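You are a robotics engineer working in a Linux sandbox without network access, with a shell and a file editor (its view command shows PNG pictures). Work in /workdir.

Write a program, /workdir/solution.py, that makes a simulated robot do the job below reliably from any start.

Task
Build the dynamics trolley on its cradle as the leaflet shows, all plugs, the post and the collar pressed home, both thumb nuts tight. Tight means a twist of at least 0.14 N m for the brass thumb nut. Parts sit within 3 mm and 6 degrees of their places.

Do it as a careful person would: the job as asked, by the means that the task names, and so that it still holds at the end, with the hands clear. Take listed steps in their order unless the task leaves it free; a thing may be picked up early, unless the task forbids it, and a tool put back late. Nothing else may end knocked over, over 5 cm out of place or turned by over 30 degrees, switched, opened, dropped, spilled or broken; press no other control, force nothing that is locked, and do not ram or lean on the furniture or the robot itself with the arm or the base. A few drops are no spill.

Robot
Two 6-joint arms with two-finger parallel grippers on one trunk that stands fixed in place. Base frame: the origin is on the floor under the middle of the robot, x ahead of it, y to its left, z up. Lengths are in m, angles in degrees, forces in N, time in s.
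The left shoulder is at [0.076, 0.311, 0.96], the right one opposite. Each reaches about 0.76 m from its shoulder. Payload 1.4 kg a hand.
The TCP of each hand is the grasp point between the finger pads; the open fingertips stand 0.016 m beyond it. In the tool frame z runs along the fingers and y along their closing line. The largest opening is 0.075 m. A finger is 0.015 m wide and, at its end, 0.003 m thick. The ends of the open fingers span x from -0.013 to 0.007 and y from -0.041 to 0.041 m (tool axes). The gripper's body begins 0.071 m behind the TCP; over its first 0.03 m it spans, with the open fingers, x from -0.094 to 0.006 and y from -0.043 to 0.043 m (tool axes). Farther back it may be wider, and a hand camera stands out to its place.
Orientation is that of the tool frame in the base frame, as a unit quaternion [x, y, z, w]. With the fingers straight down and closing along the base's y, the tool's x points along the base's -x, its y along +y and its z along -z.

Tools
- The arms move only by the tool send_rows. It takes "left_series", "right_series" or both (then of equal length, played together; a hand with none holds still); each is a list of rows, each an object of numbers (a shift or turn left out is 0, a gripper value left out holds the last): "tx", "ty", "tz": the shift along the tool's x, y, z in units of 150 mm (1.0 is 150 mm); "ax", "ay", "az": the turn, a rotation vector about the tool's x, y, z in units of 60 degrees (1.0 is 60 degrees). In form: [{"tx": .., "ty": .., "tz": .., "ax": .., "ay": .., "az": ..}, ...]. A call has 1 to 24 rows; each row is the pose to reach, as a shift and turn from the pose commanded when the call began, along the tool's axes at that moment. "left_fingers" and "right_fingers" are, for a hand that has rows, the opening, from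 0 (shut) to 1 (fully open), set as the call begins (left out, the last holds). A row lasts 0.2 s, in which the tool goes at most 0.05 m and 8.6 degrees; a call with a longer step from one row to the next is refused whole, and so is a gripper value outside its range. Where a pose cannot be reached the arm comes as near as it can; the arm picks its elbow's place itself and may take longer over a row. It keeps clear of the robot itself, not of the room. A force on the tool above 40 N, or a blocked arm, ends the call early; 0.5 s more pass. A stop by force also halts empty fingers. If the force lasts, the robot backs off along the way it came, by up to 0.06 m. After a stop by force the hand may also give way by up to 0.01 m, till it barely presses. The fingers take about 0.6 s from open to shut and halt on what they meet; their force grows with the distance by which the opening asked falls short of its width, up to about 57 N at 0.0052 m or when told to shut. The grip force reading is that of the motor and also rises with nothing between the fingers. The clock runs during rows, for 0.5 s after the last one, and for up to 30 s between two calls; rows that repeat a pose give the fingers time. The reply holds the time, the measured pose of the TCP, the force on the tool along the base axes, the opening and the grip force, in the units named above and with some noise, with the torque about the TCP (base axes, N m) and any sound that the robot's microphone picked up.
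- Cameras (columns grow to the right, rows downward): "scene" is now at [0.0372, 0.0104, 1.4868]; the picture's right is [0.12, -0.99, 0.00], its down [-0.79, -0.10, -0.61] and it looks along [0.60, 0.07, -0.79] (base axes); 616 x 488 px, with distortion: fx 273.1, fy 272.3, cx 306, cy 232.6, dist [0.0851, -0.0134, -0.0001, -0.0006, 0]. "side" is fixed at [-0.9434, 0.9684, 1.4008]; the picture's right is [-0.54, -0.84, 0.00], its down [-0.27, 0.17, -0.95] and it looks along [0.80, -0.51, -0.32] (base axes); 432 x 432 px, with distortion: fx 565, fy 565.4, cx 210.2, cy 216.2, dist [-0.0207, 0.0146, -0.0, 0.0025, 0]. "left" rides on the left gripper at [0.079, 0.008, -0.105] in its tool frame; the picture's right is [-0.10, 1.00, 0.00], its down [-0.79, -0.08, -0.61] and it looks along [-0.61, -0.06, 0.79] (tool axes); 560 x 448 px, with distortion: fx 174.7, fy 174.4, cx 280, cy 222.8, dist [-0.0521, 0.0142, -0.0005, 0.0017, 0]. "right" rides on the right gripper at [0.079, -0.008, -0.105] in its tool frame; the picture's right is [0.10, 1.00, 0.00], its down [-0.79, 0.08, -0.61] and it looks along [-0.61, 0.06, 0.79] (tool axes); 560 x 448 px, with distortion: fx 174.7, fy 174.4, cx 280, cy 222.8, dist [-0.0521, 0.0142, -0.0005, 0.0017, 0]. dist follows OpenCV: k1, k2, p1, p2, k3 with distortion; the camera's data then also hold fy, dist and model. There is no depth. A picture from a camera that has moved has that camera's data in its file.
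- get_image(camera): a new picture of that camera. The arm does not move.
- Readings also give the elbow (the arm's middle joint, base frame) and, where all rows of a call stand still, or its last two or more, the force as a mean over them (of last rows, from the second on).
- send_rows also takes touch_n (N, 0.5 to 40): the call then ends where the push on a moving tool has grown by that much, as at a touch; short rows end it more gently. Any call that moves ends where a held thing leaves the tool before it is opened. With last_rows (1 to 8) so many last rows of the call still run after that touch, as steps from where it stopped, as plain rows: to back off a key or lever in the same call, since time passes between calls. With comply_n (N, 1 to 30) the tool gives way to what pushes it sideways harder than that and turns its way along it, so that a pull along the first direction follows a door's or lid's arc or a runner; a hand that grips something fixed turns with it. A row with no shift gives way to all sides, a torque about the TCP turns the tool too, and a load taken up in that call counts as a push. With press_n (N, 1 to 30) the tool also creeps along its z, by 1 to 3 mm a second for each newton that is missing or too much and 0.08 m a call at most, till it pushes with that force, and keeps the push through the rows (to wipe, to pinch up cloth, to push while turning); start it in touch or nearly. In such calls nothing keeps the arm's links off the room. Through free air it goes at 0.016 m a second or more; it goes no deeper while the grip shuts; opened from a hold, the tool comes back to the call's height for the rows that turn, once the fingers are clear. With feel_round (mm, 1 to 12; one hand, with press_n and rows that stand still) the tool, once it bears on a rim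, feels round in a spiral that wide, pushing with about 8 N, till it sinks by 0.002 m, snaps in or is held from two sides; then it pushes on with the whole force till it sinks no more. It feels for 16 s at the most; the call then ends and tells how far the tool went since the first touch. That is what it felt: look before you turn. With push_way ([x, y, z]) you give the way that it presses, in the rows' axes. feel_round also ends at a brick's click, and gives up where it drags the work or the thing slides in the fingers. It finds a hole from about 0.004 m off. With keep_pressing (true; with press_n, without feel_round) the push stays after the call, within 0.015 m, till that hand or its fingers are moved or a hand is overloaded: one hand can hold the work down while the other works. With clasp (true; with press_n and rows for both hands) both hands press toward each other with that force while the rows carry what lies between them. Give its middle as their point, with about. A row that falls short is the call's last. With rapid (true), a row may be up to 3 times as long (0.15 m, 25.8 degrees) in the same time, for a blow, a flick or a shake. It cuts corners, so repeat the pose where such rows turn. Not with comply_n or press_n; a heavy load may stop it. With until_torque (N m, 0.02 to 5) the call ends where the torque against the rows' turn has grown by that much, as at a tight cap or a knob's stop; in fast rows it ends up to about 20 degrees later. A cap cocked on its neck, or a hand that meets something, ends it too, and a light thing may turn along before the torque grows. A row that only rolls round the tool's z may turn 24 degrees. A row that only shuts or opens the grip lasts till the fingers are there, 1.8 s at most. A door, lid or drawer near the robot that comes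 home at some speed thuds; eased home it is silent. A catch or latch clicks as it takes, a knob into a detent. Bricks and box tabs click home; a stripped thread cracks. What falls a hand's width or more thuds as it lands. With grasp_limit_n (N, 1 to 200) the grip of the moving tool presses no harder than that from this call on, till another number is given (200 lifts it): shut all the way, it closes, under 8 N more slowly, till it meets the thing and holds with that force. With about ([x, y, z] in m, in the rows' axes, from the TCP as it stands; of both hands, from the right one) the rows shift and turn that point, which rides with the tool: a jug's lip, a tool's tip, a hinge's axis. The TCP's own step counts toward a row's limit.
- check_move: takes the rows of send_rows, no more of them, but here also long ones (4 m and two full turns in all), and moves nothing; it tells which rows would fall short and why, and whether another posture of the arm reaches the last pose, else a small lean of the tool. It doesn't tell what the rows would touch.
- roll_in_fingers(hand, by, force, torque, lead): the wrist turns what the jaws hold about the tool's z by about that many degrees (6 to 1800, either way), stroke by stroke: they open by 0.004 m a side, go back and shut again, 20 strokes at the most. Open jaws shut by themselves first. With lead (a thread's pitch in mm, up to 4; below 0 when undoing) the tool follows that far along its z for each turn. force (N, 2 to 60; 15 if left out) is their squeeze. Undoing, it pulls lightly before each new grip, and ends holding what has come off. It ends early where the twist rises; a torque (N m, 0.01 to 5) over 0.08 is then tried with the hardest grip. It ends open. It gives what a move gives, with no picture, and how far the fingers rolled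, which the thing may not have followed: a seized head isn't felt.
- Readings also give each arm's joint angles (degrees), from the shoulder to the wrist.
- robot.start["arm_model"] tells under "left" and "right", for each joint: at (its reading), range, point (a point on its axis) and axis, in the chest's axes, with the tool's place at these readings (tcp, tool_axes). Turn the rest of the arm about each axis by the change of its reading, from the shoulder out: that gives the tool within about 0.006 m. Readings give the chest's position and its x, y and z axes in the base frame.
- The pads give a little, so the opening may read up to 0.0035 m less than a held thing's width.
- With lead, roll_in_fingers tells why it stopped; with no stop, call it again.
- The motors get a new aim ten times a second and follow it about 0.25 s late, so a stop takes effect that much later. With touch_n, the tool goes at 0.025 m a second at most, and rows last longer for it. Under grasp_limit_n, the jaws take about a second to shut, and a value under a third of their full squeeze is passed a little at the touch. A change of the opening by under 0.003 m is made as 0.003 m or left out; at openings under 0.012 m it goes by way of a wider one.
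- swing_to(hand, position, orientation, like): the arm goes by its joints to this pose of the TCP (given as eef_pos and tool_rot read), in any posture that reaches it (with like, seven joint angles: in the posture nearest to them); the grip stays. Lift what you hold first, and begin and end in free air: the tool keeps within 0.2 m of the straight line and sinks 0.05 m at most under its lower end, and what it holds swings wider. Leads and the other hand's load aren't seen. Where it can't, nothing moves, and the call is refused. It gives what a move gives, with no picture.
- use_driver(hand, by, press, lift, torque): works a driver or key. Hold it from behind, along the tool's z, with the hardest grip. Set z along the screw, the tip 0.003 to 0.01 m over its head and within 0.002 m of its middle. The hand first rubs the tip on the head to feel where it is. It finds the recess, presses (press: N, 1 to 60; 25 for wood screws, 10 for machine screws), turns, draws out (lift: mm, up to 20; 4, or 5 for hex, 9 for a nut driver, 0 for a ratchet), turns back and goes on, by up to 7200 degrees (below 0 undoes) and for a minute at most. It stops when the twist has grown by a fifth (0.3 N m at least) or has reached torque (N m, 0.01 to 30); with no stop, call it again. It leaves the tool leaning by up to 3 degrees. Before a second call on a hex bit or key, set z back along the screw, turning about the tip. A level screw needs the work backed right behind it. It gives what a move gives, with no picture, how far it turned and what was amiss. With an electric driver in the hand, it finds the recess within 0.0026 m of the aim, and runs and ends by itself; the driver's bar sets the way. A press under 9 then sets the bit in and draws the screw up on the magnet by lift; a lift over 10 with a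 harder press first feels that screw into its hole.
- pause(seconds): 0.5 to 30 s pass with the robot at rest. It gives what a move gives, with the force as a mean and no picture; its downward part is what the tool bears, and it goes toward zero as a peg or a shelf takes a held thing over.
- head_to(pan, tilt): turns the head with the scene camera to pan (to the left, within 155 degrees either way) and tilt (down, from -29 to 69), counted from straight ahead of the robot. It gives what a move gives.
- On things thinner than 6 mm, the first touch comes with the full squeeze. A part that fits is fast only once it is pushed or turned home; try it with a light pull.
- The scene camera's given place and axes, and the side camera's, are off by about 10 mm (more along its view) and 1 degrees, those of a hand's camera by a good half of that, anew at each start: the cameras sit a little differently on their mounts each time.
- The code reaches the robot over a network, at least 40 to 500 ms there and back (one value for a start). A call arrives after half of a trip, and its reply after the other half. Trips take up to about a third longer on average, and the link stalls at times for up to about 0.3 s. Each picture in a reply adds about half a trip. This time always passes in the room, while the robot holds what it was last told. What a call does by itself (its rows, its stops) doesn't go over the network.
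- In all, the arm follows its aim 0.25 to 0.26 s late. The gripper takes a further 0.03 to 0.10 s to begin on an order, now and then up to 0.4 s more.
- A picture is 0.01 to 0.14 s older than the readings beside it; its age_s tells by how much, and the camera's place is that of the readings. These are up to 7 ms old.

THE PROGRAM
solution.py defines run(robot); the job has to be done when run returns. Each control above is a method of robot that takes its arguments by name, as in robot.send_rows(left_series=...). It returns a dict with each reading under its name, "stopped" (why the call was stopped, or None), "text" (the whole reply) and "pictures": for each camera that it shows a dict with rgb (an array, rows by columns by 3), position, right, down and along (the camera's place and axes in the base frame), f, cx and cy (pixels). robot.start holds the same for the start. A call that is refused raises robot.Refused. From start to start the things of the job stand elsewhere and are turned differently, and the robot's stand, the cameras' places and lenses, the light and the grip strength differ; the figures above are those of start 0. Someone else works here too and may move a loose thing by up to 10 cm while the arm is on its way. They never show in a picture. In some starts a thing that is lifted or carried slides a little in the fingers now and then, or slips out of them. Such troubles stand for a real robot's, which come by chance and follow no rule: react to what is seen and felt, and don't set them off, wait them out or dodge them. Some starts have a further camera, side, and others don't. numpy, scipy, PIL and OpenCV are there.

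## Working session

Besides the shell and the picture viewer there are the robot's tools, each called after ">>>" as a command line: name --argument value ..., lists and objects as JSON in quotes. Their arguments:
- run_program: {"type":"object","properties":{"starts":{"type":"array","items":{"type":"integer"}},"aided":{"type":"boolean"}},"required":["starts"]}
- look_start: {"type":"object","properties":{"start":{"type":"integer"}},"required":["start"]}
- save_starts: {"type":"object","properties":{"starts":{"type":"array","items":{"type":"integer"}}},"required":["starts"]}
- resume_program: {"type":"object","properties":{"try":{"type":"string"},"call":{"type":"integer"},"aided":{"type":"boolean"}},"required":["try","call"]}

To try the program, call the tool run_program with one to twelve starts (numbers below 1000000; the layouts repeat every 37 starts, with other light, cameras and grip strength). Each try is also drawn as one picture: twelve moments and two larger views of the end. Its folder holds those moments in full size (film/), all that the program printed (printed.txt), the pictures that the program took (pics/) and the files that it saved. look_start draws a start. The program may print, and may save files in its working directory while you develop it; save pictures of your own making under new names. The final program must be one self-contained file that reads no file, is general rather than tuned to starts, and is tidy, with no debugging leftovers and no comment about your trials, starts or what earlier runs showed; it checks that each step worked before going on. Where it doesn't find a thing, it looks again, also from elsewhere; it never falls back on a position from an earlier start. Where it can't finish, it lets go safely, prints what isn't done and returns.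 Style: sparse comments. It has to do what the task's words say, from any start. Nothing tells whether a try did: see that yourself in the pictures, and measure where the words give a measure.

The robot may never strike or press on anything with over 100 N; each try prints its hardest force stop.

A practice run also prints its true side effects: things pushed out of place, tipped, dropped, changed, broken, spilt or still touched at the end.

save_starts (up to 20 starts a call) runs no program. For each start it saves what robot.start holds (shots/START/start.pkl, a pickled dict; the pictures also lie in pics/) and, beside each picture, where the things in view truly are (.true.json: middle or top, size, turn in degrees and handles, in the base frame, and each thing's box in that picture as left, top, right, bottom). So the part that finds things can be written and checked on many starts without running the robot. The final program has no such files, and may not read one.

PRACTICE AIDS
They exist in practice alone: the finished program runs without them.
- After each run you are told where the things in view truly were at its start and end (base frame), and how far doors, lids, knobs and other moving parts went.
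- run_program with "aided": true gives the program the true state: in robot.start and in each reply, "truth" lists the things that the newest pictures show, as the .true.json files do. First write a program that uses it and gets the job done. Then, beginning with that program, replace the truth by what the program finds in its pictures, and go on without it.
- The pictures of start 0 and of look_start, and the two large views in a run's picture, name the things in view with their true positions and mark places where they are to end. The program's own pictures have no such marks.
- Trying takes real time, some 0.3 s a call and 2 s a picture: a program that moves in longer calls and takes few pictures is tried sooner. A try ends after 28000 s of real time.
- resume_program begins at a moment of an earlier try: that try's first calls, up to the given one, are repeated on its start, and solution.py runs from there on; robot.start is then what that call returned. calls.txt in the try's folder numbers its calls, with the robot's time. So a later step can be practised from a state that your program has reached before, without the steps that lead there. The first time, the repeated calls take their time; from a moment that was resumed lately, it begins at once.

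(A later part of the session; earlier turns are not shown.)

```bash
cd /workdir; cat src/b_models.py; cat src/f_hand.py
```

```text
GREY, WOOD, PLATE, BROWN = (140, 140, 129), (164, 129, 86), (60, 60, 60), (112, 76, 46)
BLUE, WHITE, RED, GREEN = (33, 58, 106), (212, 208, 202), (168, 45, 36), (50, 107, 62)
YELLOW, BRASS, BLACK, IRON = (185, 146, 40), (145, 113, 45), (40, 39, 41), (66, 65, 70)
STEEL, ALLOY, FINGER, WALL = (160, 157, 155), (150, 148, 152), (66, 63, 62), (220, 215, 210)
BOTH = (-1, 1)
TABLE = 740.0


def pins(*places):
    return [rod(2, p, span, 2, (215, 213, 215), tip) for p in places for span, tip in (((-7, 0), 2), ((-7, -10), 0.7))]


def room_shapes(x, y):
    """The table top and what stands around it, for a cradle at x, y."""
    top = box((x - 243, x + 555), (y - 733, y + 800), (-30, 0), GREY, drawn=False)
    others = [box((-400, 163), 420, (600, 885), (70, 68, 70), drawn=False),
              box((-500, 2500), 2500, (-10, 0), (80, 80, 82), drawn=False),
              box((x + 560, x + 570), 2500, (0, 2500), WALL, drawn=False),
              box((-500, 1300), (y - 745, y - 733), (0, 2500), WALL, drawn=False),
              box((-500, 1300), (2000, 2010), (0, 2500), WALL, drawn=False),
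              Solid([(x + d, y + s * 270, TABLE + z) for d, z in ((165, 0), (330, 0), (230, 260), (330, 260)) for s in BOTH],
                    (215, 208, 195), drawn=False),
              box((x + 25, x + 285), (y + 495, y + 780), (TABLE, TABLE + 50), None)]
    return Shape(top), Shape(*others)


def cradle_shape():
    solids = [box(147.7, 58.5, (0, 15.5), PLATE), box(130, 24.6, (15.5, 35.1), BROWN)]
    for s in BOTH:
        solids.append(box((s * 130.5, s * 138.7), 24.6, (15.5, 39.2), BROWN))
        solids += [box((s * 37.5, s * 52.6), (t * 29.5, t * 36.5), (15.5, 39.2), BROWN) for t in BOTH]
    return Shape(*solids)


def chassis_shape():
    solids = [box(130, 29, (35.1, 38.8), BLUE)]
    for s, end, shade in ((-1, WHITE, (85, 82, 76)), (1, RED, (75, 12, 12))):
        solids += [box((s * 110, s * 130), 29, (38.8, 50.7), end), box(84.6, (s * 24.1, s * 29), (38.8, 50.7), BLUE),
                   rod(2, (s * 52, 0), (38.8, 65), 8, BLUE), rod(2, (s * 52, 0), (65, 82.7), 3, STEEL),
                   box((s * 31, s * 33.3), 17.8, (38.8, 47), BLUE, drawn=False)]
        for t in BOTH:
            x, wall = s * 88 + t * 12.5, (t * 24.1, t * 29)
            solids += [box((x - 7.2, x + 7.2), 8.6, (38.8, 49.2), BLUE), hole(x, 0, 49.2, 2.7, (8, 13, 26)),
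                       hole(s * 120, t * 9, 50.7, 2.7, shade), box((s * 91.4, s * 110), wall, (38.8, 50.7), BLUE),
                       box((s * 84.6, s * 91.4), wall, (38.8, 43.7), (185, 182, 176)),
                       box((s * 13, s * 31), (t * 15.6, t * 17.8), (38.8, 47), BLUE, drawn=False)]
    return Shape(*solids)


@functools.lru_cache(64)
def hand_shape(hand, opening):
    """The gripper in its tool frame, with its camera and wrist."""
    levels = [(16, 5.8, -4.7, -0.25, 2.4), (6, 6.2, -15.6, -0.05, 3.9), (-4, 5, -23.7, 0.2, 6.5),
              (-16, 6.5, -35.4, 1.1, 8.6), (-30, 6, -47, 1.7, 15), (-50, 6.5, -80, 2, 28)]
    side = 7.8 if hand == 'left' else -7.8
    solids = [box((-94, 7), 44, (-102, -57), None), rod(2, (-44, 0), (-205, -102), 33, None),
              box((-12, 74), (side - 5, side + 5), (-120, -109), None),
              box((73, 100), (side - 13, side + 13), (-129, -106), None)]
    for s in BOTH:
        rings = [[(x, s * (opening / 2 + y), z) for x, y in ((front, face), (front, out), (back, face), (back, 0.4 * face + 0.6 * out))]
                 for z, front, back, face, out in levels]
        solids += [Solid(rings[k] + rings[k + 1], FINGER, drawn=k < 4) for k in range(5)]
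        solids.append(box((-92, 7), (s * (opening / 2 + 2), s * (opening / 2 + 29)), (-70, -50), None))
    return Shape(*solids)


@functools.lru_cache(None)
def hand_skin(hand, fine):
    """Points on the shut gripper, and the side to which each goes as it opens."""
    shape = hand_shape(hand, 20)
    frame, fingers = Shape(*shape.solids[:4]), Shape(*shape.solids[4:])
    if fine:
        tips, rest = fingers.skin(2.5), fingers.skin(6)
        points = [frame.skin(11), tips[tips[:, 2] > -6], rest[rest[:, 2] <= -6]]
    else:
        corners = np.unique(fingers.corners, axis=0)
        points = [Shape(shape.solids[0], shape.solids[3]).corners, corners[np.isin(corners[:, 2], (16, 6, -16, -50))]]
    side = np.r_[np.zeros(len(points[0])), np.sign(np.vstack(points[1:])[:, 1])][:, None] * EY
    return np.vstack(points) - 10 * side, side


def hand_points(hand, opening, fine=True):
    points, side = hand_skin(hand, fine)
    return points + side * np.asarray(opening)[..., None, None] / 2


class Kind:
    """A sort of part. holds: (pose, half sizes, axes along which the fingers may close).

    turns: how many turns about z leave it unchanged. weight is in N. shows: the least score that it has in a picture.
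    corner: the slopes along x and y with which it is lowered. poke: the opening of fingers that press on its top.
    falls: the height over its seat from which it slides home by itself. play: how far off its seat it still goes in.
    """

    def __init__(self, solids, holds, turns, pressed=False, play=0.65, weight=0.15, flips=False, shows=0.25, corner=(0, 0), poke=0, falls=2):
        self.shape = Shape(*solids)
        self.holds, self.pressed, self.play, self.weight, self.falls = holds, pressed, play, weight, falls
        self.round, self.flips, self.shows = turns > 2, flips, shows
        self.same = np.array([turn(EZ, 360 * k / turns) @ turn(EX, 180 * f) for f in range(1 + flips) for k in range(turns)])
        self.colour, self.corner, self.poke = solids[0].colour, np.r_[corner, 0], poke

    def rocked(self, x, y):
        """The turn that takes the corner on those sides down."""
        return step(np.r_[0, 0, 0, np.cross(EZ, self.corner * (x, y, 0))])

    def grips(self):
        return make_grips(self)


def disc(radius, height, bore, colour, shade, **kw):
    solids = [rod(2, (0, 0), (0, height), radius, colour), hole(0, 0, height, bore, shade)]
    return Kind(solids, [(at(z=height / 2), (0, radius, height / 2), 'y')], 24, **kw)


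def make_kinds():
    plug = pins((0, -9), (0, 9))
    block = [(at(0, y, 8.8), (8.7, 7.7, 8.8), 'x') for y in (-8, 8)] + [(at(z=8.8), (8.7, 15.7, 8.8), 'xy')]
    wheels = [rod(2, (0, 0), (-36.5, 36.5), 2.4, (135, 130, 128))]
    for s in BOTH:
        wheels += [rod(2, (0, 0), (s * 36.5, s * 43.8), 23, BLACK), rod(2, (0, 0), (s * 36.4, s * 43.9), 19.8, (190, 183, 172)),
                   rod(2, (0, 0), (s * 31, s * 36.5), 5, (180, 173, 162), drawn=False)]
    deck = [box(105, 27, (0, 6.2), ALLOY), rod(2, (0, 0), (6.2, 13.8), 12.8, BLACK), hole(0, 0, 13.8, 4, (12, 12, 12)),
            box((-100, -80), 20, (6.2, 11), GREEN)]
    for s in BOTH:
        deck += [hole(s * 52, 0, 6.2, 3.3, (60, 55, 52)), hole(-90, s * 9, 11, 2.5, (18, 50, 25))]
    boss = [(turn(EZ, yaw) @ at(z=10), (12.8, 0, 3.8), 'x') for yaw in range(-60, 61, 15)]
    ring = rod(2, (-14, 0), (7.9, 10.1), 8, None)
    return {
        'wheel set': Kind(wheels, [(at(z=16.5), (0, 2.4, 8), 'y'), (at(z=40.1), (0, 23, 3.6), 'y'),
                                   (at(15, 0, 40.1), (7, 10, 3.7), 'z')], 24, weight=0.4, flips=True),
        'ballast': Kind([box(30, 15, (0, 20), IRON)], [(at(z=10), (30, 15, 10), 'xy')], 2, weight=2.6, corner=(0.05, 0.1)),
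        'keeper': Kind([box(19.8, 8.6, (0, 14), YELLOW)] + pins((-12.5, 0), (12.5, 0)),
                       [(at(z=7), (19.8, 8.6, 7), 'xyz'), (at(11, 0, 7), (8.8, 8.6, 7), 'y')], 2, True, 1.1),
        'tow eye': Kind([box(8.7, 15.7, (0, 17.6), WHITE, shade=0.3), ring] + plug, block, 1, True, 1.1),
        'buffer': Kind([box(8.7, 15.7, (0, 17.6), RED), rod(0, (0, 9), (8.7, 18), 3.8, STEEL),
                        rod(0, (0, 9), (18, 27.3), 7.8, BLACK)] + plug, block, 1, True, 1.1),
        'deck': Kind(deck, [(at(z=3.1), (15, 27, 3.1), 'y'), *boss], 1, weight=1.5),
        'nut': Kind([rod(2, (0, 0), (4, 14), 10.8, BRASS), rod(2, (0, 0), (0, 4), 7, BRASS), hole(0, 0, 14, 3.2, (45, 30, 10))],
                    [(at(z=9), (0, 10.5, 5), 'y')], 24),
        'post': Kind([rod(2, (0, 0), span, radius, (128, 124, 122), shiny=True) for span, radius in (((0, 46), 5.6), ((-13, 0), 3.8))],
                     [(at(z=30), (0, 5.6, 15), 'y')], 24, True, shows=-1),
        'brass mass': disc(24, 7, 6.5, BRASS, (110, 85, 55), weight=1, falls=10),
        'red mass': disc(24, 11, 6.5, RED, (80, 25, 20), weight=1, falls=10),
        'clip': Kind([box(9.6, 13.8, (0, 15.4), GREEN), box(14.8, 7, (12, 31.8), GREEN)] + plug,
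                     [(at(z=23), (14.8, 7, 8.8), 'xy'), (at(z=7.5), (9.6, 13.8, 7.5), 'xy')], 2, True, 1.1),
        'collar': disc(12, 14, 6.4, (52, 51, 54), (20, 18, 17), pressed=True, poke=15),
        'card': Kind([box(45, 1, (0, 25.8), BLACK)] + [box((s * 20.2, s * 45), 1, (25.8, 55), BLACK) for s in BOTH],
                     [(at(32.6, 0, 42), (12.4, 1, 13), 'y'), (at(z=19), (18, 1, 6.8), 'y')], 2, falls=8),
    }


ON_ITS_WHEELS = turn(EX, 90)
BOARD = box(125, 140, (0, 22), WOOD)
BOARDS = [
    ([box((s * 60, s * 85), (76, 124), (22, 32), WOOD, drawn=False) for s in BOTH]
     + [hole(83 + s * 12.5, y, 22, 3.3, (55, 38, 20)) for s in BOTH for y in (-105, -45)],
     [('deck', at(0, 100, 32)), ('ballast', at(-60, 35, 22)), ('wheel set', at(-76, -75, 45) @ ON_ITS_WHEELS),
      ('wheel set', at(2, -75, 45) @ ON_ITS_WHEELS), ('keeper', at(83, -45, 22)), ('keeper', at(83, -105, 22))]),
    ([box(30, (110 + s * 1.5, 110 + s * 9), (22, 34), (160, 120, 78)) for s in BOTH],
     [('card', at(0, 110, 22)), ('clip', at(-85, 45, 22)), ('tow eye', at(-5, 45, 22)), ('buffer', at(65, 45, 22)),
      ('brass mass', at(-80, -25, 32)), ('brass mass', at(0, -25, 32)), ('red mass', at(80, -25, 32)),
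      ('nut', at(-85, -100, 22)), ('nut', at(-20, -100, 22)), ('collar', at(35, -100, 22)), ('post', at(85, -100, 22))]),
]
# The leaflet's steps: the part, what carries it, its place there, and its way from the first touch to that place.
STEPS = [
    ('wheel set', 'chassis', at(88, 0, 46.2) @ ON_ITS_WHEELS, 8), ('wheel set', 'chassis', at(-88, 0, 46.2) @ ON_ITS_WHEELS, 8),
    ('ballast', 'chassis', at(0, 0, 38.8), 8),
    ('keeper', 'chassis', at(88, 0, 49.2), 10), ('keeper', 'chassis', at(-88, 0, 49.2), 10),
    ('tow eye', 'chassis', at(-120, 0, 50.7), 10), ('buffer', 'chassis', at(120, 0, 50.7), 10),
    ('deck', 'chassis', at(0, 0, 65), 17.7),
    ('nut', 'chassis', at(-52, 0, 77), 5.8), ('nut', 'chassis', at(52, 0, 77), 5.8),
    ('post', 'deck', at(0, 0, 13.8), 13),
    ('brass mass', 'deck', at(0, 0, 13.8), 46), ('brass mass', 'deck', at(0, 0, 20.8), 39), ('red mass', 'deck', at(0, 0, 27.8), 32),
    ('clip', 'deck', at(-90, 0, 11), 10), ('collar', 'deck', at(0, 0, 38.8), 21),
    ('card', 'clip', at(0, 0, 15.4), 16.4),
]
EASE = 12


class Hand:
    """One arm. Its joints trail their aim by their friction, and they and its base truly stand off their readings."""

    STIFFNESS = np.array([66, 66, 66, 9.5, 9.5, 9.5]) * 1000
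    DRIFT = np.radians([0.17, 0.17, 0.2, 0.4, 0.35, 0.3])
    SCATTER = np.radians([0.07, 0.08, 0.09, 0.07, 0.06, 0.06])

    def __init__(self, belief, name, start):
        self.belief, self.name, self.side = belief, name, 1 if name == 'left' else -1
        self.chain = Chain(start['arm_model'][name], np.array(start['chest position']))
        self.parent, self.local = None, np.zeros(15)
        self.slot = belief.enrol(self, np.r_[np.radians([0.6, 0.8, 0.8, 3.5, 3.5, 3.5]), self.DRIFT, 3.5, 3.5, 3.5])
        # The readings are about right at the fingertips in a middle posture, whatever the joints' errors.
        middle = at(380, 300 * self.side, 830) @ turn(EY, 180)
        self.shifts = np.c_[-self.chain.jacobian(self.chain.solve(middle), middle[:3, 3])[:3], np.zeros((3, 6)), np.eye(3)]
        self.q = np.radians(start[name + '_joint angles'])[self.chain.used]
        self.read(start)
        self.picture = Picture(start['pictures'][name])
        self.mount = inv(self.chain.pose(self.q)) @ self.picture.stated
        self.camera = Body(belief, name, None, self, self.mount, spread((3.5, 3.5, 7), 0.5))
        self.aim, self.synced, self.asked = self.q, False, self.opening
        self.drag, self.trim = np.radians([0.22, 0.22, 0.17, 0.4, 0.55, 0.6]), np.radians([-0.08, -0.17, -0.1, 0, 0, 0])
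        self.stiction = np.radians([0, 0.35, 0.25, 0.15, 0.1, 0.2])
        self.held, self.width, self.emptied, self._cache = None, 0, False, (None, None)
        self.home = self.chain.solve(at(290, 450 * self.side, 980) @ turn(EY, 180))

    @property
    def error(self):
        return self.local[:6] + self.local[6:12]

    @property
    def base(self):
        return at(*self.shifts @ self.local)

    @property
    def pose(self):
        key = np.r_[self.q, self.local]
        if not np.array_equal(key, self._cache[0]):
            self._cache = key, self.pose_at(self.q)
        return self._cache[1]

    @property
    def bias(self):
        """How far off the aim has to lie for the joints to bear no load but what the hand carries."""
        if not self.held or self.held.parent is not self:
            return self.trim
        return self.trim + self.held.kind.weight * self.jacobian(self.held.middle)[2] / self.STIFFNESS

    @property
    def shape(self):
        return hand_shape(self.name, round(self.opening * 4) / 4)

    def loosen(self):
        """Allows for the bending of a loaded arm."""
        own = self.slot.start + np.arange(6, 12)
        self.belief.cover[own, own] += (2.5 * self.DRIFT) ** 2

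    def nudge(self, change):
        self.local = self.local + change

    def twists(self):
        out = np.zeros((6, len(self.belief.cover)))
        out[:, self.slot] = np.c_[np.tile(self.jacobian(np.zeros(3)), 2), np.zeros((6, 3))] + np.eye(6, 3) @ self.shifts
        return out

    def jacobian(self, point):
        return self.chain.jacobian(self.q + self.error, point - self.base[:3, 3])

    def joints(self, T):
        return self.chain.solve(inv(self.base) @ T) - self.error

    def pose_at(self, q):
        return self.base @ self.chain.pose(q + self.error)

    def room(self, T, ease=0):
        return self.chain.room(self.joints(T), ease)

    def nearest(self, T):
        """Joint angles for a pose, or for the nearest one within reach."""
        if self.room(T, EASE) >= 1.5:
            return self.joints(T)

        def miss(q):
            return unstep(inv(T) @ self.pose_at(q)) * np.repeat([1, 120], 3)

        low, high = self.chain.bounds(EASE)
        return least_squares(miss, np.clip(self.q, low + 0.03, high - 0.03), bounds=(low + 0.026, high - 0.026)).x

    def read(self, reply):
        """Takes a reply's readings; the tool's pose and the elbow refine the rounded joint angles."""
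        def value(key):
            return np.array(reply[f'{self.name}_{key}'])

        q = np.radians(value('joint angles'))[self.chain.used]
        T, points, axes = self.chain.frames(q)
        J = self.chain.jacobian(q, T[:3, 3])
        elbow = np.cross(axes, points[2] - points).T * (np.arange(6) < 2)
        gap = np.r_[np.zeros(6), (value('eef_pos') * 1000 - T[:3, 3]) / 0.08, (value('elbow') * 1000 - points[2]) / 0.15,
                    rotvec(Rotation.from_quat(value('tool_rot')).as_matrix() @ T[:3, :3].T) / 9e-4]
        A = np.vstack([np.eye(6) / 6e-4, J[:3] / 0.08, elbow / 0.15, J[3:] / 9e-4])
        self.moved_to(q + np.linalg.lstsq(A, gap, rcond=None)[0])
        self.opening, self.force, self.torque = float(value('opening')) * 1000, value('ft_force'), value('ft_torque')

    def moved_to(self, q):
        """Part of the arm's error changes with its posture, and is forgotten as it moves."""
        keep = np.exp(-np.degrees(np.abs(q - self.q).max()) / 25)
        own, cover = self.slot.start + np.arange(6, 12), self.belief.cover
        cover[own] *= keep
        cover[:, own] *= keep
        cover[own, own] += (1 - keep ** 2) * self.DRIFT ** 2
        self.q, self.local = q, self.local * np.repeat([1, keep, 1], (6, 6, 3))

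    def friction(self, q):
        """How far each joint trails its aim; that grows with the weight it bears."""
        T, points, axes = self.chain.frames(q)
        middles = np.array([points[1:3].mean(0), points[2:4].mean(0), points[4], apply(T, (-30, 0, -100))])
        torques = (np.cross(middles - points[:, None], EZ) * axes[:, None]).sum(2)
        borne = np.arange(4) >= np.array([0, 0, 1, 2, 3, 3])[:, None]
        return self.drag + 0.11 * np.abs(torques * borne @ (9.8, 11.8, 7.8, 8.8)) / self.STIFFNESS

    def lead(self, path):
        """Aims that draw the joints along a path against their friction."""
        aims, last = [], self.q
        pull = np.clip((self.aim - self.bias - self.q) / self.friction(self.q), -1, 1)
        for q in path:
            pull = np.clip(pull + (q - last) / np.radians(0.08), -1, 1)
            aims.append(q + self.bias + pull * self.friction(q))
            last = q
        return aims

    def spheres(self, q):
        """Middles of balls of radius 42 that cover the arm's links."""
        points = apply(self.base, self.chain.frames(q + self.error)[1])
        return np.vstack([points[0]] + [np.linspace(points[j], points[j + 1], n) for j, n in ((1, 7), (2, 7), (3, 3))])
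```

```bash
cd /workdir; cat src/h_find.py; cat src/k_turn.py
```

```text
class Finder(Cell):
    """Finds the cradle, the boards and the parts."""

    HEAD_POSES = ((0, 52), (20, 48), (-20, 48), (0, 62))

    def __init__(self, robot):
        super().__init__(robot)
        self.kinds, self.parts, self.boards = make_kinds(), [], []
        self.cradle = self.add('cradle', cradle_shape(), self.table, np.eye(4))
        self.chassis = self.add('chassis', chassis_shape(), self.cradle, np.eye(4), (0.6, 0.6, 0.2), (0.1, 0.1, 0.5))
        for extras, places in BOARDS:
            board = self.add('board', Shape(BOARD, *extras), self.table, np.eye(4))
            self.boards.append(board)
            for name, place in places:
                kind = self.kinds[name]
                part = self.add(name, kind.shape, board, place, (0.6, 0.6, 0.3), (0.4, 0.4, 0.5))
                part.kind, part.seated, part.snapped, part.turned = kind, False, False, 0
                self.parts.append(part)

    def add(self, name, shape, parent, local, shift=0, degrees=0):
        body = Body(self.belief, name, shape, parent, local, np.zeros(6))
        body.loosen(spread(shift, degrees))
        body.found = True
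        self.things.append(body)
        return body

    def family(self, body):
        return [body] + [member for child in self.things if child.parent is body for member in self.family(child)]

    def park(self):
        for hand in self.hands:
            if np.abs(hand.q - hand.home).max() > 0.1:
                self.travel(hand, hand.home)

    def overview(self, pan, tilt):
        self.call(self.robot.head_to, pan=pan, tilt=tilt)
        picture = self.take_picture(None)
        self.head.put(None, picture.stated, np.zeros(6))
        self.head.loosen(spread((8, 8, 15), 1.0), picture.stated)
        return picture

    def top_view(self, picture, camera, height):
        """Points in a level plane over the table, and their tones as under a neutral light."""
        grid = np.stack(np.meshgrid(np.arange(170, 900, 3.0), np.arange(-800, 800, 3.0), TABLE + height, indexing='ij'), -1)[:, :, 0]
        local = apply(inv(camera.pose), grid)
        uv = picture.project(local)
        tones, seen = lookup(picture.tones(0.7), uv), picture.inside(uv) & (local[..., 2] > 0)
        middle = seen & (np.abs(grid[..., 0] - 520) < 220) & (np.abs(grid[..., 1]) < 650)
        tones = tones - np.median(tones[middle], 0) + tone(1.07 * np.array(GREY))
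        return grid, np.where(seen[..., None], tones, 9)

    @staticmethod
    def spots(grid, likeness, size, count):
        """The middles of the best patches of about that size."""
        score = cv2.GaussianBlur(likeness.astype(np.float32), (0, 0), size / 10)
        for _ in range(count):
            k = np.unravel_index(score.argmax(), score.shape)
            if score[k] > 0.08:
                yield grid[k]
            score[norm(grid - grid[k]) < size] = 0

    def guess(self, picture, camera, body, poses, reach, blur):
        """Tries the body at each pose with level shifts within reach; returns the best scores and shifted poses."""
        bodies, scores, shifted = self.bodies(), np.zeros(len(poses)), list(poses)
        wanted = [bodies.index(b) for b in self.family(body)]
        for n, pose in enumerate(poses):
            body.local = inv(body.parent.pose) @ pose
            outline = Outline(picture, camera.pose, [(b.shape, b.pose) for b in bodies], wanted, 2.0)
            if len(outline.uv) >= 10:
                pick = self.belief.random.permutation(len(outline.uv))[:160]
                slope = outline.slope[pick, :, :2]
                line = np.linspace(-reach, reach, min(int(reach * np.median(norm(slope)) / blur) * 2 + 3, 31))
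                shifts = np.array(list(itertools.product(line, line)))
                uv = outline.uv[pick] + np.einsum('nij,kj->kni', slope, shifts)
                score = (outline.match(uv, blur, 1.2 * blur + 0.5, pick) - 0.15).sum(1) / np.sqrt(len(pick))
                scores[n], shifted[n] = score.max(), at(*shifts[score.argmax()]) @ pose
        body.local = inv(body.parent.pose) @ shifted[scores.argmax()]
        return scores, shifted

    def viewpoints(self, hand, point, distance, aside=-0.3):
        """Tool poses from which the hand's camera sees the point clear of the fingers, the sight lines, and their lengths."""
        heading = np.degrees(np.arctan2(*(point - hand.chain.points[0])[1::-1]))
        yaws = np.array([at(*point) @ turn(EZ, heading + a) for a in range(-100, 101, 20)])
        pitches = np.array([turn(EY, 180 - a) for a in range(-15, 106, 15)])
        rolls = np.array([turn(EZ, a) for a in range(-120, 121, 30)])
        backs = np.array([at(*-hand.mount[:3, 3] - k * distance * unit(np.array([aside, 0, 1]))) for k in (1, 1.2, 1.45, 1.75, 2.1)])
        tools = (yaws[:, None, None, None] @ pitches[:, None, None] @ rolls[:, None] @ backs).reshape(-1, 4, 4)
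        tools = tools[hand.room(tools) > 8]
        if len(tools):
            tools = tools[self.gaps(tools, hand_points(hand.name, hand.opening, False), 25) >= 25]
        sights = point - (tools @ hand.mount)[:, :3, 3]
        return tools, unit(sights), norm(sights)

    def view(self, hand, point, distance, choice=0):
        """Takes the camera to a viewpoint; each choice looks from another side."""
        tools, sights, lengths = self.viewpoints(hand, point, distance)
        costs = 50 * (lengths / distance + sights[:, 2]) + 0.15 * np.degrees(np.abs(hand.joints(tools) - hand.home)[:, 3:]).sum(1)
        for _ in range(choice if len(tools) else 0):
            costs += 100 * (sights @ sights[costs.argmin()] > 0.83)
        for T in tools[np.argsort(costs)]:
            if self.clearance(hand, [hand.joints(T)], 20)[0] >= 20:
                self.travel(hand, T)
                return True
        return False

    def nearest_hands(self, point):
        return sorted(self.hands, key=lambda hand: norm(hand.chain.points[0] - point))

    def on_table(self):
        return [b for root in [self.cradle] + self.boards + self.parts if root.parent is self.table and root.found for b in self.family(root)]

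    def surroundings(self, part):
        root = part
        while root.parent in self.things:
            root = root.parent
        if root is part and part.parent not in self.hands:
            return [b for b in self.on_table() if b is not part and norm(b.pose[:3, 3] - part.pose[:3, 3]) < 300]
        return [b for b in self.family(root) if b is not part]

    def showing(self, part, eyes):
        """How well a part's edges match the last pictures of some hands."""
        bodies, total, count = self.bodies(), 0, 0
        for eye in eyes:
            outline = Outline(eye.picture, eye.camera.pose, [(b.shape, b.pose) for b in bodies], [bodies.index(part)])
            if len(outline.uv):
                share = min(len(outline.uv), 60)
                total, count = total + share * outline.match().mean(), count + share
        return total / (count + 5)

    def locate(self, part, eyes, guesses, frame=None, trust=1):
        """Fits a part to those pictures from one guess after another, till it shows well.

        A guess is a place and its doubt; trust is put in the first one."""
        before, best = self.belief.save(), (-np.inf, None, None)
        for n, (local, doubt) in enumerate(guesses):
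            for order in itertools.permutations(eyes) if n else [eyes]:
                self.belief.restore(before)
                part.local = local
                part.loosen(doubt, frame)
                for eye in order:
                    self.belief.fit(eye.picture, eye.camera, self.bodies(), [part])
                score, jump = self.showing(part, eyes), norm((part.local - local)[:3] @ np.r_[part.shape.centre, 1])
                merit = score - 0.01 * jump - 0.03 * max(jump - 9, 0)
                merit -= 0.16 * trust / len(eyes) + 0.15 * (n > 2) if n else 0.01 * jump
                if merit > best[0]:
                    best = merit, score, self.belief.save()
            if best[0] > (0.63 if n < 2 else 0.2) and (n or trust):
                break
        self.belief.restore(best[2])
        return best[1]

    def find_fixtures(self):
        fixtures = [(self.cradle, BLUE, 45, 150)] + [(board, WOOD, 22, 260) for board in self.boards]
        for pan, tilt in self.HEAD_POSES:
            picture = self.overview(pan, tilt)
            for body, *_ in fixtures:
                body.local = at(z=-2000)
            for body, colour, height, size in fixtures:
                grid, tones = self.top_view(picture, self.head, height)
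                spots = self.spots(grid, likeness(tones, colour), size, 3)
                poses = [at(x, y, TABLE) @ turn(EZ, yaw) for x, y, _ in spots for yaw in range(-138, -40, 6)]
                self.guess(picture, self.head, body, poses, 36, 1.6)
                body.put(self.table, body.local, spread((25, 25, 0.2), (0.05, 0.05, 4)))
            scores = self.belief.see(picture, self.head, self.bodies(), self.on_table())
            if all(scores.get(body, 0) > 0.45 for body, *_ in fixtures):
                self.table.shape, self.room.shape = room_shapes(*self.cradle.pose[:2, 3])
                return scores
        raise Trouble('the cradle and the boards were not found')

    def survey(self):
        for hand in self.hands:
            self.swing(hand, hand.q)
        for hand in self.hands:
            self.travel(hand, hand.home)
        seen = self.find_fixtures()
        for hand, board in zip(self.hands, sorted(self.boards, key=lambda b: -b.pose[1, 3])):
            for fixture in (board, self.cradle):
                for choice in range(3):
                    self.view(hand, fixture.middle, 270, choice)
                    scores = self.look(hand, *self.family(fixture))
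                    if scores.get(fixture, 0) > 0.45:
                        seen.update((body, max(score, seen.get(body, 0))) for body, score in scores.items())
                        break
                else:
                    raise Trouble(f'the {hand.name} camera does not show the {fixture.name}')
            self.travel(hand, hand.home)
        for part in self.parts:
            if seen.get(part, 0) < 0.25:
                self.lose(part)
        return seen

    def lose(self, part, near=None):
        """Takes a part out of the known scene; near is where to look for it first."""
        if part.found:
            part.near = part.pose[:3, 3] if near is None else near
        part.put(self.table, at(z=-2000), np.zeros(6))
        part.found = False

    def strange(self, picture, camera, colour):
        """Where on the table a small patch of a colour shows that nothing known explains."""
        grid, tones = self.top_view(picture, camera, 18)
        eye = camera.pose[:3, 3]
        colours = cast(eye, unit(grid - eye).reshape(-1, 3), [(b.shape, b.pose) for b in self.bodies()])[2].reshape(grid.shape)
        known = tone(cv2.GaussianBlur(np.abs(colours).astype(np.float32), (0, 0), 1))
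        way = tone(np.array(colour)) - known
        share = np.clip(((tones - known) * way).sum(-1) / ((way ** 2).sum(-1) + 0.03), 0, 1.3)
        like = np.minimum(share, 1) * np.exp(-0.5 * (norm(tones - known - share[..., None] * way) / 0.2) ** 2)
        over_table = self.table.shape.distance(apply(inv(self.table.pose), grid), 30) < 19
        like = (like * (colours[..., 0] >= 0) * over_table).astype(np.float32)
        return grid, np.maximum(like - cv2.medianBlur((like * 255).astype(np.uint8), 25) / 255, 0)

    def inspect(self, part, spot):
        """Looks at a spot from two sides to see if and how the part lies there."""
        hand = self.nearest_hands(spot)[0]
        heights = spot[2] + 60 - np.arange(0, 80.0)
        column = np.c_[np.tile(spot[:2], (80, 1)), heights][:, None]
        floor = heights[np.argmax(self.gaps(np.eye(4), column, 1, only=[self.table, self.cradle] + self.boards) < 0.5)]
        poses = [at(*spot[:2], floor) @ turn(EZ, yaw) @ rest for rest in resting_poses(part.kind) for yaw in range(0, 360, 10)]
        total = 0
        for choice in range(2):
            self.lose(part)
            if not self.view(hand, np.r_[spot[:2], floor + 10], 170, choice):
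                return False
            self.look(hand, *self.on_table())
            scores, poses = self.guess(hand.picture, hand.camera, part, poses, 5 if choice else 22, 1.0 if choice else 1.6)
            order = np.argsort(-(total + scores))[:40]
            total, poses = (total + scores)[order], [poses[k] for k in order]
        part.put(self.table, inv(self.table.pose) @ poses[0], spread((2, 2, 0.6), (1.5, 1.5, 5)))
        part.found = self.belief.see(hand.picture, hand.camera, self.bodies(), [part]).get(part, 0) > 0.45
        if not part.found:
            self.lose(part)
        return part.found

    def search(self, part):
        self.lose(part)
        tried = []
        for pan, tilt in self.HEAD_POSES:
            self.park()
            picture = self.overview(pan, tilt)
            self.belief.see(picture, self.head, self.bodies(), self.on_table())
            grid, like = self.strange(picture, self.head, part.kind.colour)
            like *= 0.5 + 0.5 * np.exp(-(norm((grid - part.near)[..., :2]) / 200) ** 4)
            for spot in self.spots(grid, like, 30, 3):
                if all(norm(spot - other) > 15 for other in tried):
                    tried.append(spot)
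                    if self.inspect(part, spot):
                        return self.nearest_hands(spot)[0]
        raise Trouble(f'the {part.name} was not found')

    def refind(self, part):
        """Looks from two sides whether a part is about where it should be, and searches for it if not; returns the hand that looked."""
        if part.found:
            part.loosen(spread((3, 3, 2), 5))
            point = part.middle
            hand, scores = self.nearest_hands(point)[0], []
            for choice in range(2):
                if self.view(hand, point, 170, choice):
                    scores.append(self.look(hand, *self.surroundings(part), part).get(part, 0))
            if scores and max(scores) > part.kind.shows + 0.2 and np.mean(scores) > part.kind.shows + 0.08:
                return hand
        return self.search(part)


def resting_poses(kind):
    """The ways in which a part can lie on a level surface, with its middle over the origin."""
    hard = [s for s in kind.shape.solids if s.hard]
    middle = np.average([s.corners.mean(0) for s in hard], 0, [s.hull.volume for s in hard])
    planes = Solid(np.vstack([s.corners for s in hard]), None).planes
    heights = -(planes[:, :3] @ middle + planes[:, 3])
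    poses, downs = [], []
    for k in np.argsort(heights):
        down = planes[k, :3]
        stable = (planes[:, :3] @ (middle + heights[k] * down) + planes[:, 3]).max() < 0.01
        if stable and all((kind.same[:, :3, :3] @ other @ down).max() < 0.97 for other in downs):
            downs.append(down)
            T = np.eye(4)
            side = unit(np.cross(down, (0.36, 0.48, 0.8)))
            T[:3, :3] = side, np.cross(side, down), -down
            poses.append(at(z=heights[k]) @ T @ at(*-middle))
    return poses
class Turner(Fitter):
    """Screws the thumb nuts down."""

    THREAD, FULL_TURN, NOTCH = 5.8, 2150, 15
    # The twist is taken well over the 0.14 N m that are asked, since the joints feel it only roughly.
    SQUEEZE, TIGHT = 42, 0.22

    def strokes(self, nut, seat):
        """A hand, and its grips in the seat's frame along the longest clockwise stroke that it can make."""
        poses, widths, costs, _ = nut.kind.grips
        chosen = np.flatnonzero((poses[:, 2, 2] < -0.3) & (costs < costs.min() + 1))
        best, count = (-np.inf, None, None), len(nut.kind.same)
        for hand in self.hands:
            stand = Stand(self, hand, nut, seat, poses[chosen], widths[chosen] + 4, 6, 1)
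            for n, i in enumerate(chosen):
                ring = np.tile(stand.costs[n], 2)
                for first, length in itertools.product(range(count), range(4, 12)):
                    merit = length - 1.5 * ring[first:first + length].max() - 2 * costs[i]
                    if merit > best[0]:
                        tools = stand.tools[n, (first + np.arange(length)[::-1]) % count]
                        gap = self.gaps(tools, hand_points(hand.name, widths[i] + PLAY + 4), 6.5, [nut]).min()
                        steady = np.abs(np.diff(hand.joints(tools), axis=0)).max() < 1
                        merit -= 0.7 * (6.5 - gap)
                        if steady and gap > 2.5 and merit > best[0]:
                            best = merit, hand, inv(seat) @ tools
        if best[1] is None:
            raise Trouble('no hand can turn the nut')
        return best[1:]

    def nut_place(self, nut, turned):
        return at(z=-self.THREAD * min(turned / self.FULL_TURN, 1)) @ nut.place

    def arc(self, hand, nut, grips, advance):
        """Joint angles along a stroke, which follows the thread and bears down a little."""
        places = [self.nut_place(nut, nut.turned + advance * k) for k in range(len(grips))]
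        return [hand.nearest(T) for T in at(z=-0.5) @ nut.carrier.pose @ np.array(places) @ grips]

    def twists(self, hand, nut, path):
        """Makes a stroke by half notches and yields the clockwise twist that the joints give at each."""
        for before, q in zip(path, path[1:]):
            for half in np.linspace(before, q, 5)[1:].reshape(2, 2, 6):
                self.follow(hand, list(half), free=False)
                yield (hand.torque + np.cross(hand.pose[:3, 3] - nut.pose[:3, 3], hand.force) / 1000)[2]

    def tighten(self, nut):
        hand, grips = self.strokes(nut, nut.carrier.pose @ self.nut_place(nut, np.inf))
        width, sweep = nut.kind.grips[1][0], self.NOTCH * (len(grips) - 1)
        self.approach(nut, Grip(hand, grips[0], width + 4))
        self.slide(hand, nut.pose @ grips[0], 7, opening=width + PLAY + 4)

        def rewind():
            self.relax(hand, width + PLAY + 4)
            self.follow(hand, self.arc(hand, nut, grips, 0)[-2::-1], free=False)

        def take_hold():
            nut.local = self.nut_place(nut, nut.turned)
            if nut.turned % 500 < sweep:
                self.look(hand, *self.surroundings(nut))
            tool = nut.pose @ grips[0]
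            self.settle(hand, tool, apply(tool, (0, 0, 12)), spread(1.3, 2), 3)
            self.shut(hand, nut, width, self.SQUEEZE)

        while nut.turned + sweep < self.FULL_TURN:
            take_hold()
            self.follow(hand, self.arc(hand, nut, grips, self.NOTCH)[1:], free=False)
            nut.turned += sweep
            rewind()
        # Strokes with open fingers tell how much of the twist is the joints' own friction.
        idle = []
        for _ in range(2):
            idle.append(list(self.twists(hand, nut, self.arc(hand, nut, grips, 0))))
            rewind()
        felt, limit, tight = [0], nut.turned + sweep + 450, False
        while nut.turned < limit and not tight:
            take_hold()
            for twist, friction in zip(self.twists(hand, nut, self.arc(hand, nut, grips, self.NOTCH)), np.mean(idle, 0)):
                nut.turned += self.NOTCH / 2
                felt.append(twist - friction)
                tight = np.mean(felt[-2:]) > self.TIGHT + 0.08 * (nut.turned < self.FULL_TURN + 20)
                if tight:
                    break
            else:
                rewind()
        self.let_go(hand)
        nut.put(nut.carrier, self.nut_place(nut, np.inf), spread((0.3, 0.3, 2.5), 0.5))
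        self.look(hand, *self.family(self.cradle))
        left = self.height(nut) + self.THREAD
        if not tight or left > 2.5:
            nut.turned = self.FULL_TURN * np.clip(1 - left / self.THREAD, 0, 0.9)
            raise Trouble('the nut is not tight')
        nut.put(nut.carrier, self.nut_place(nut, np.inf), spread(0.3, 0.5))
```

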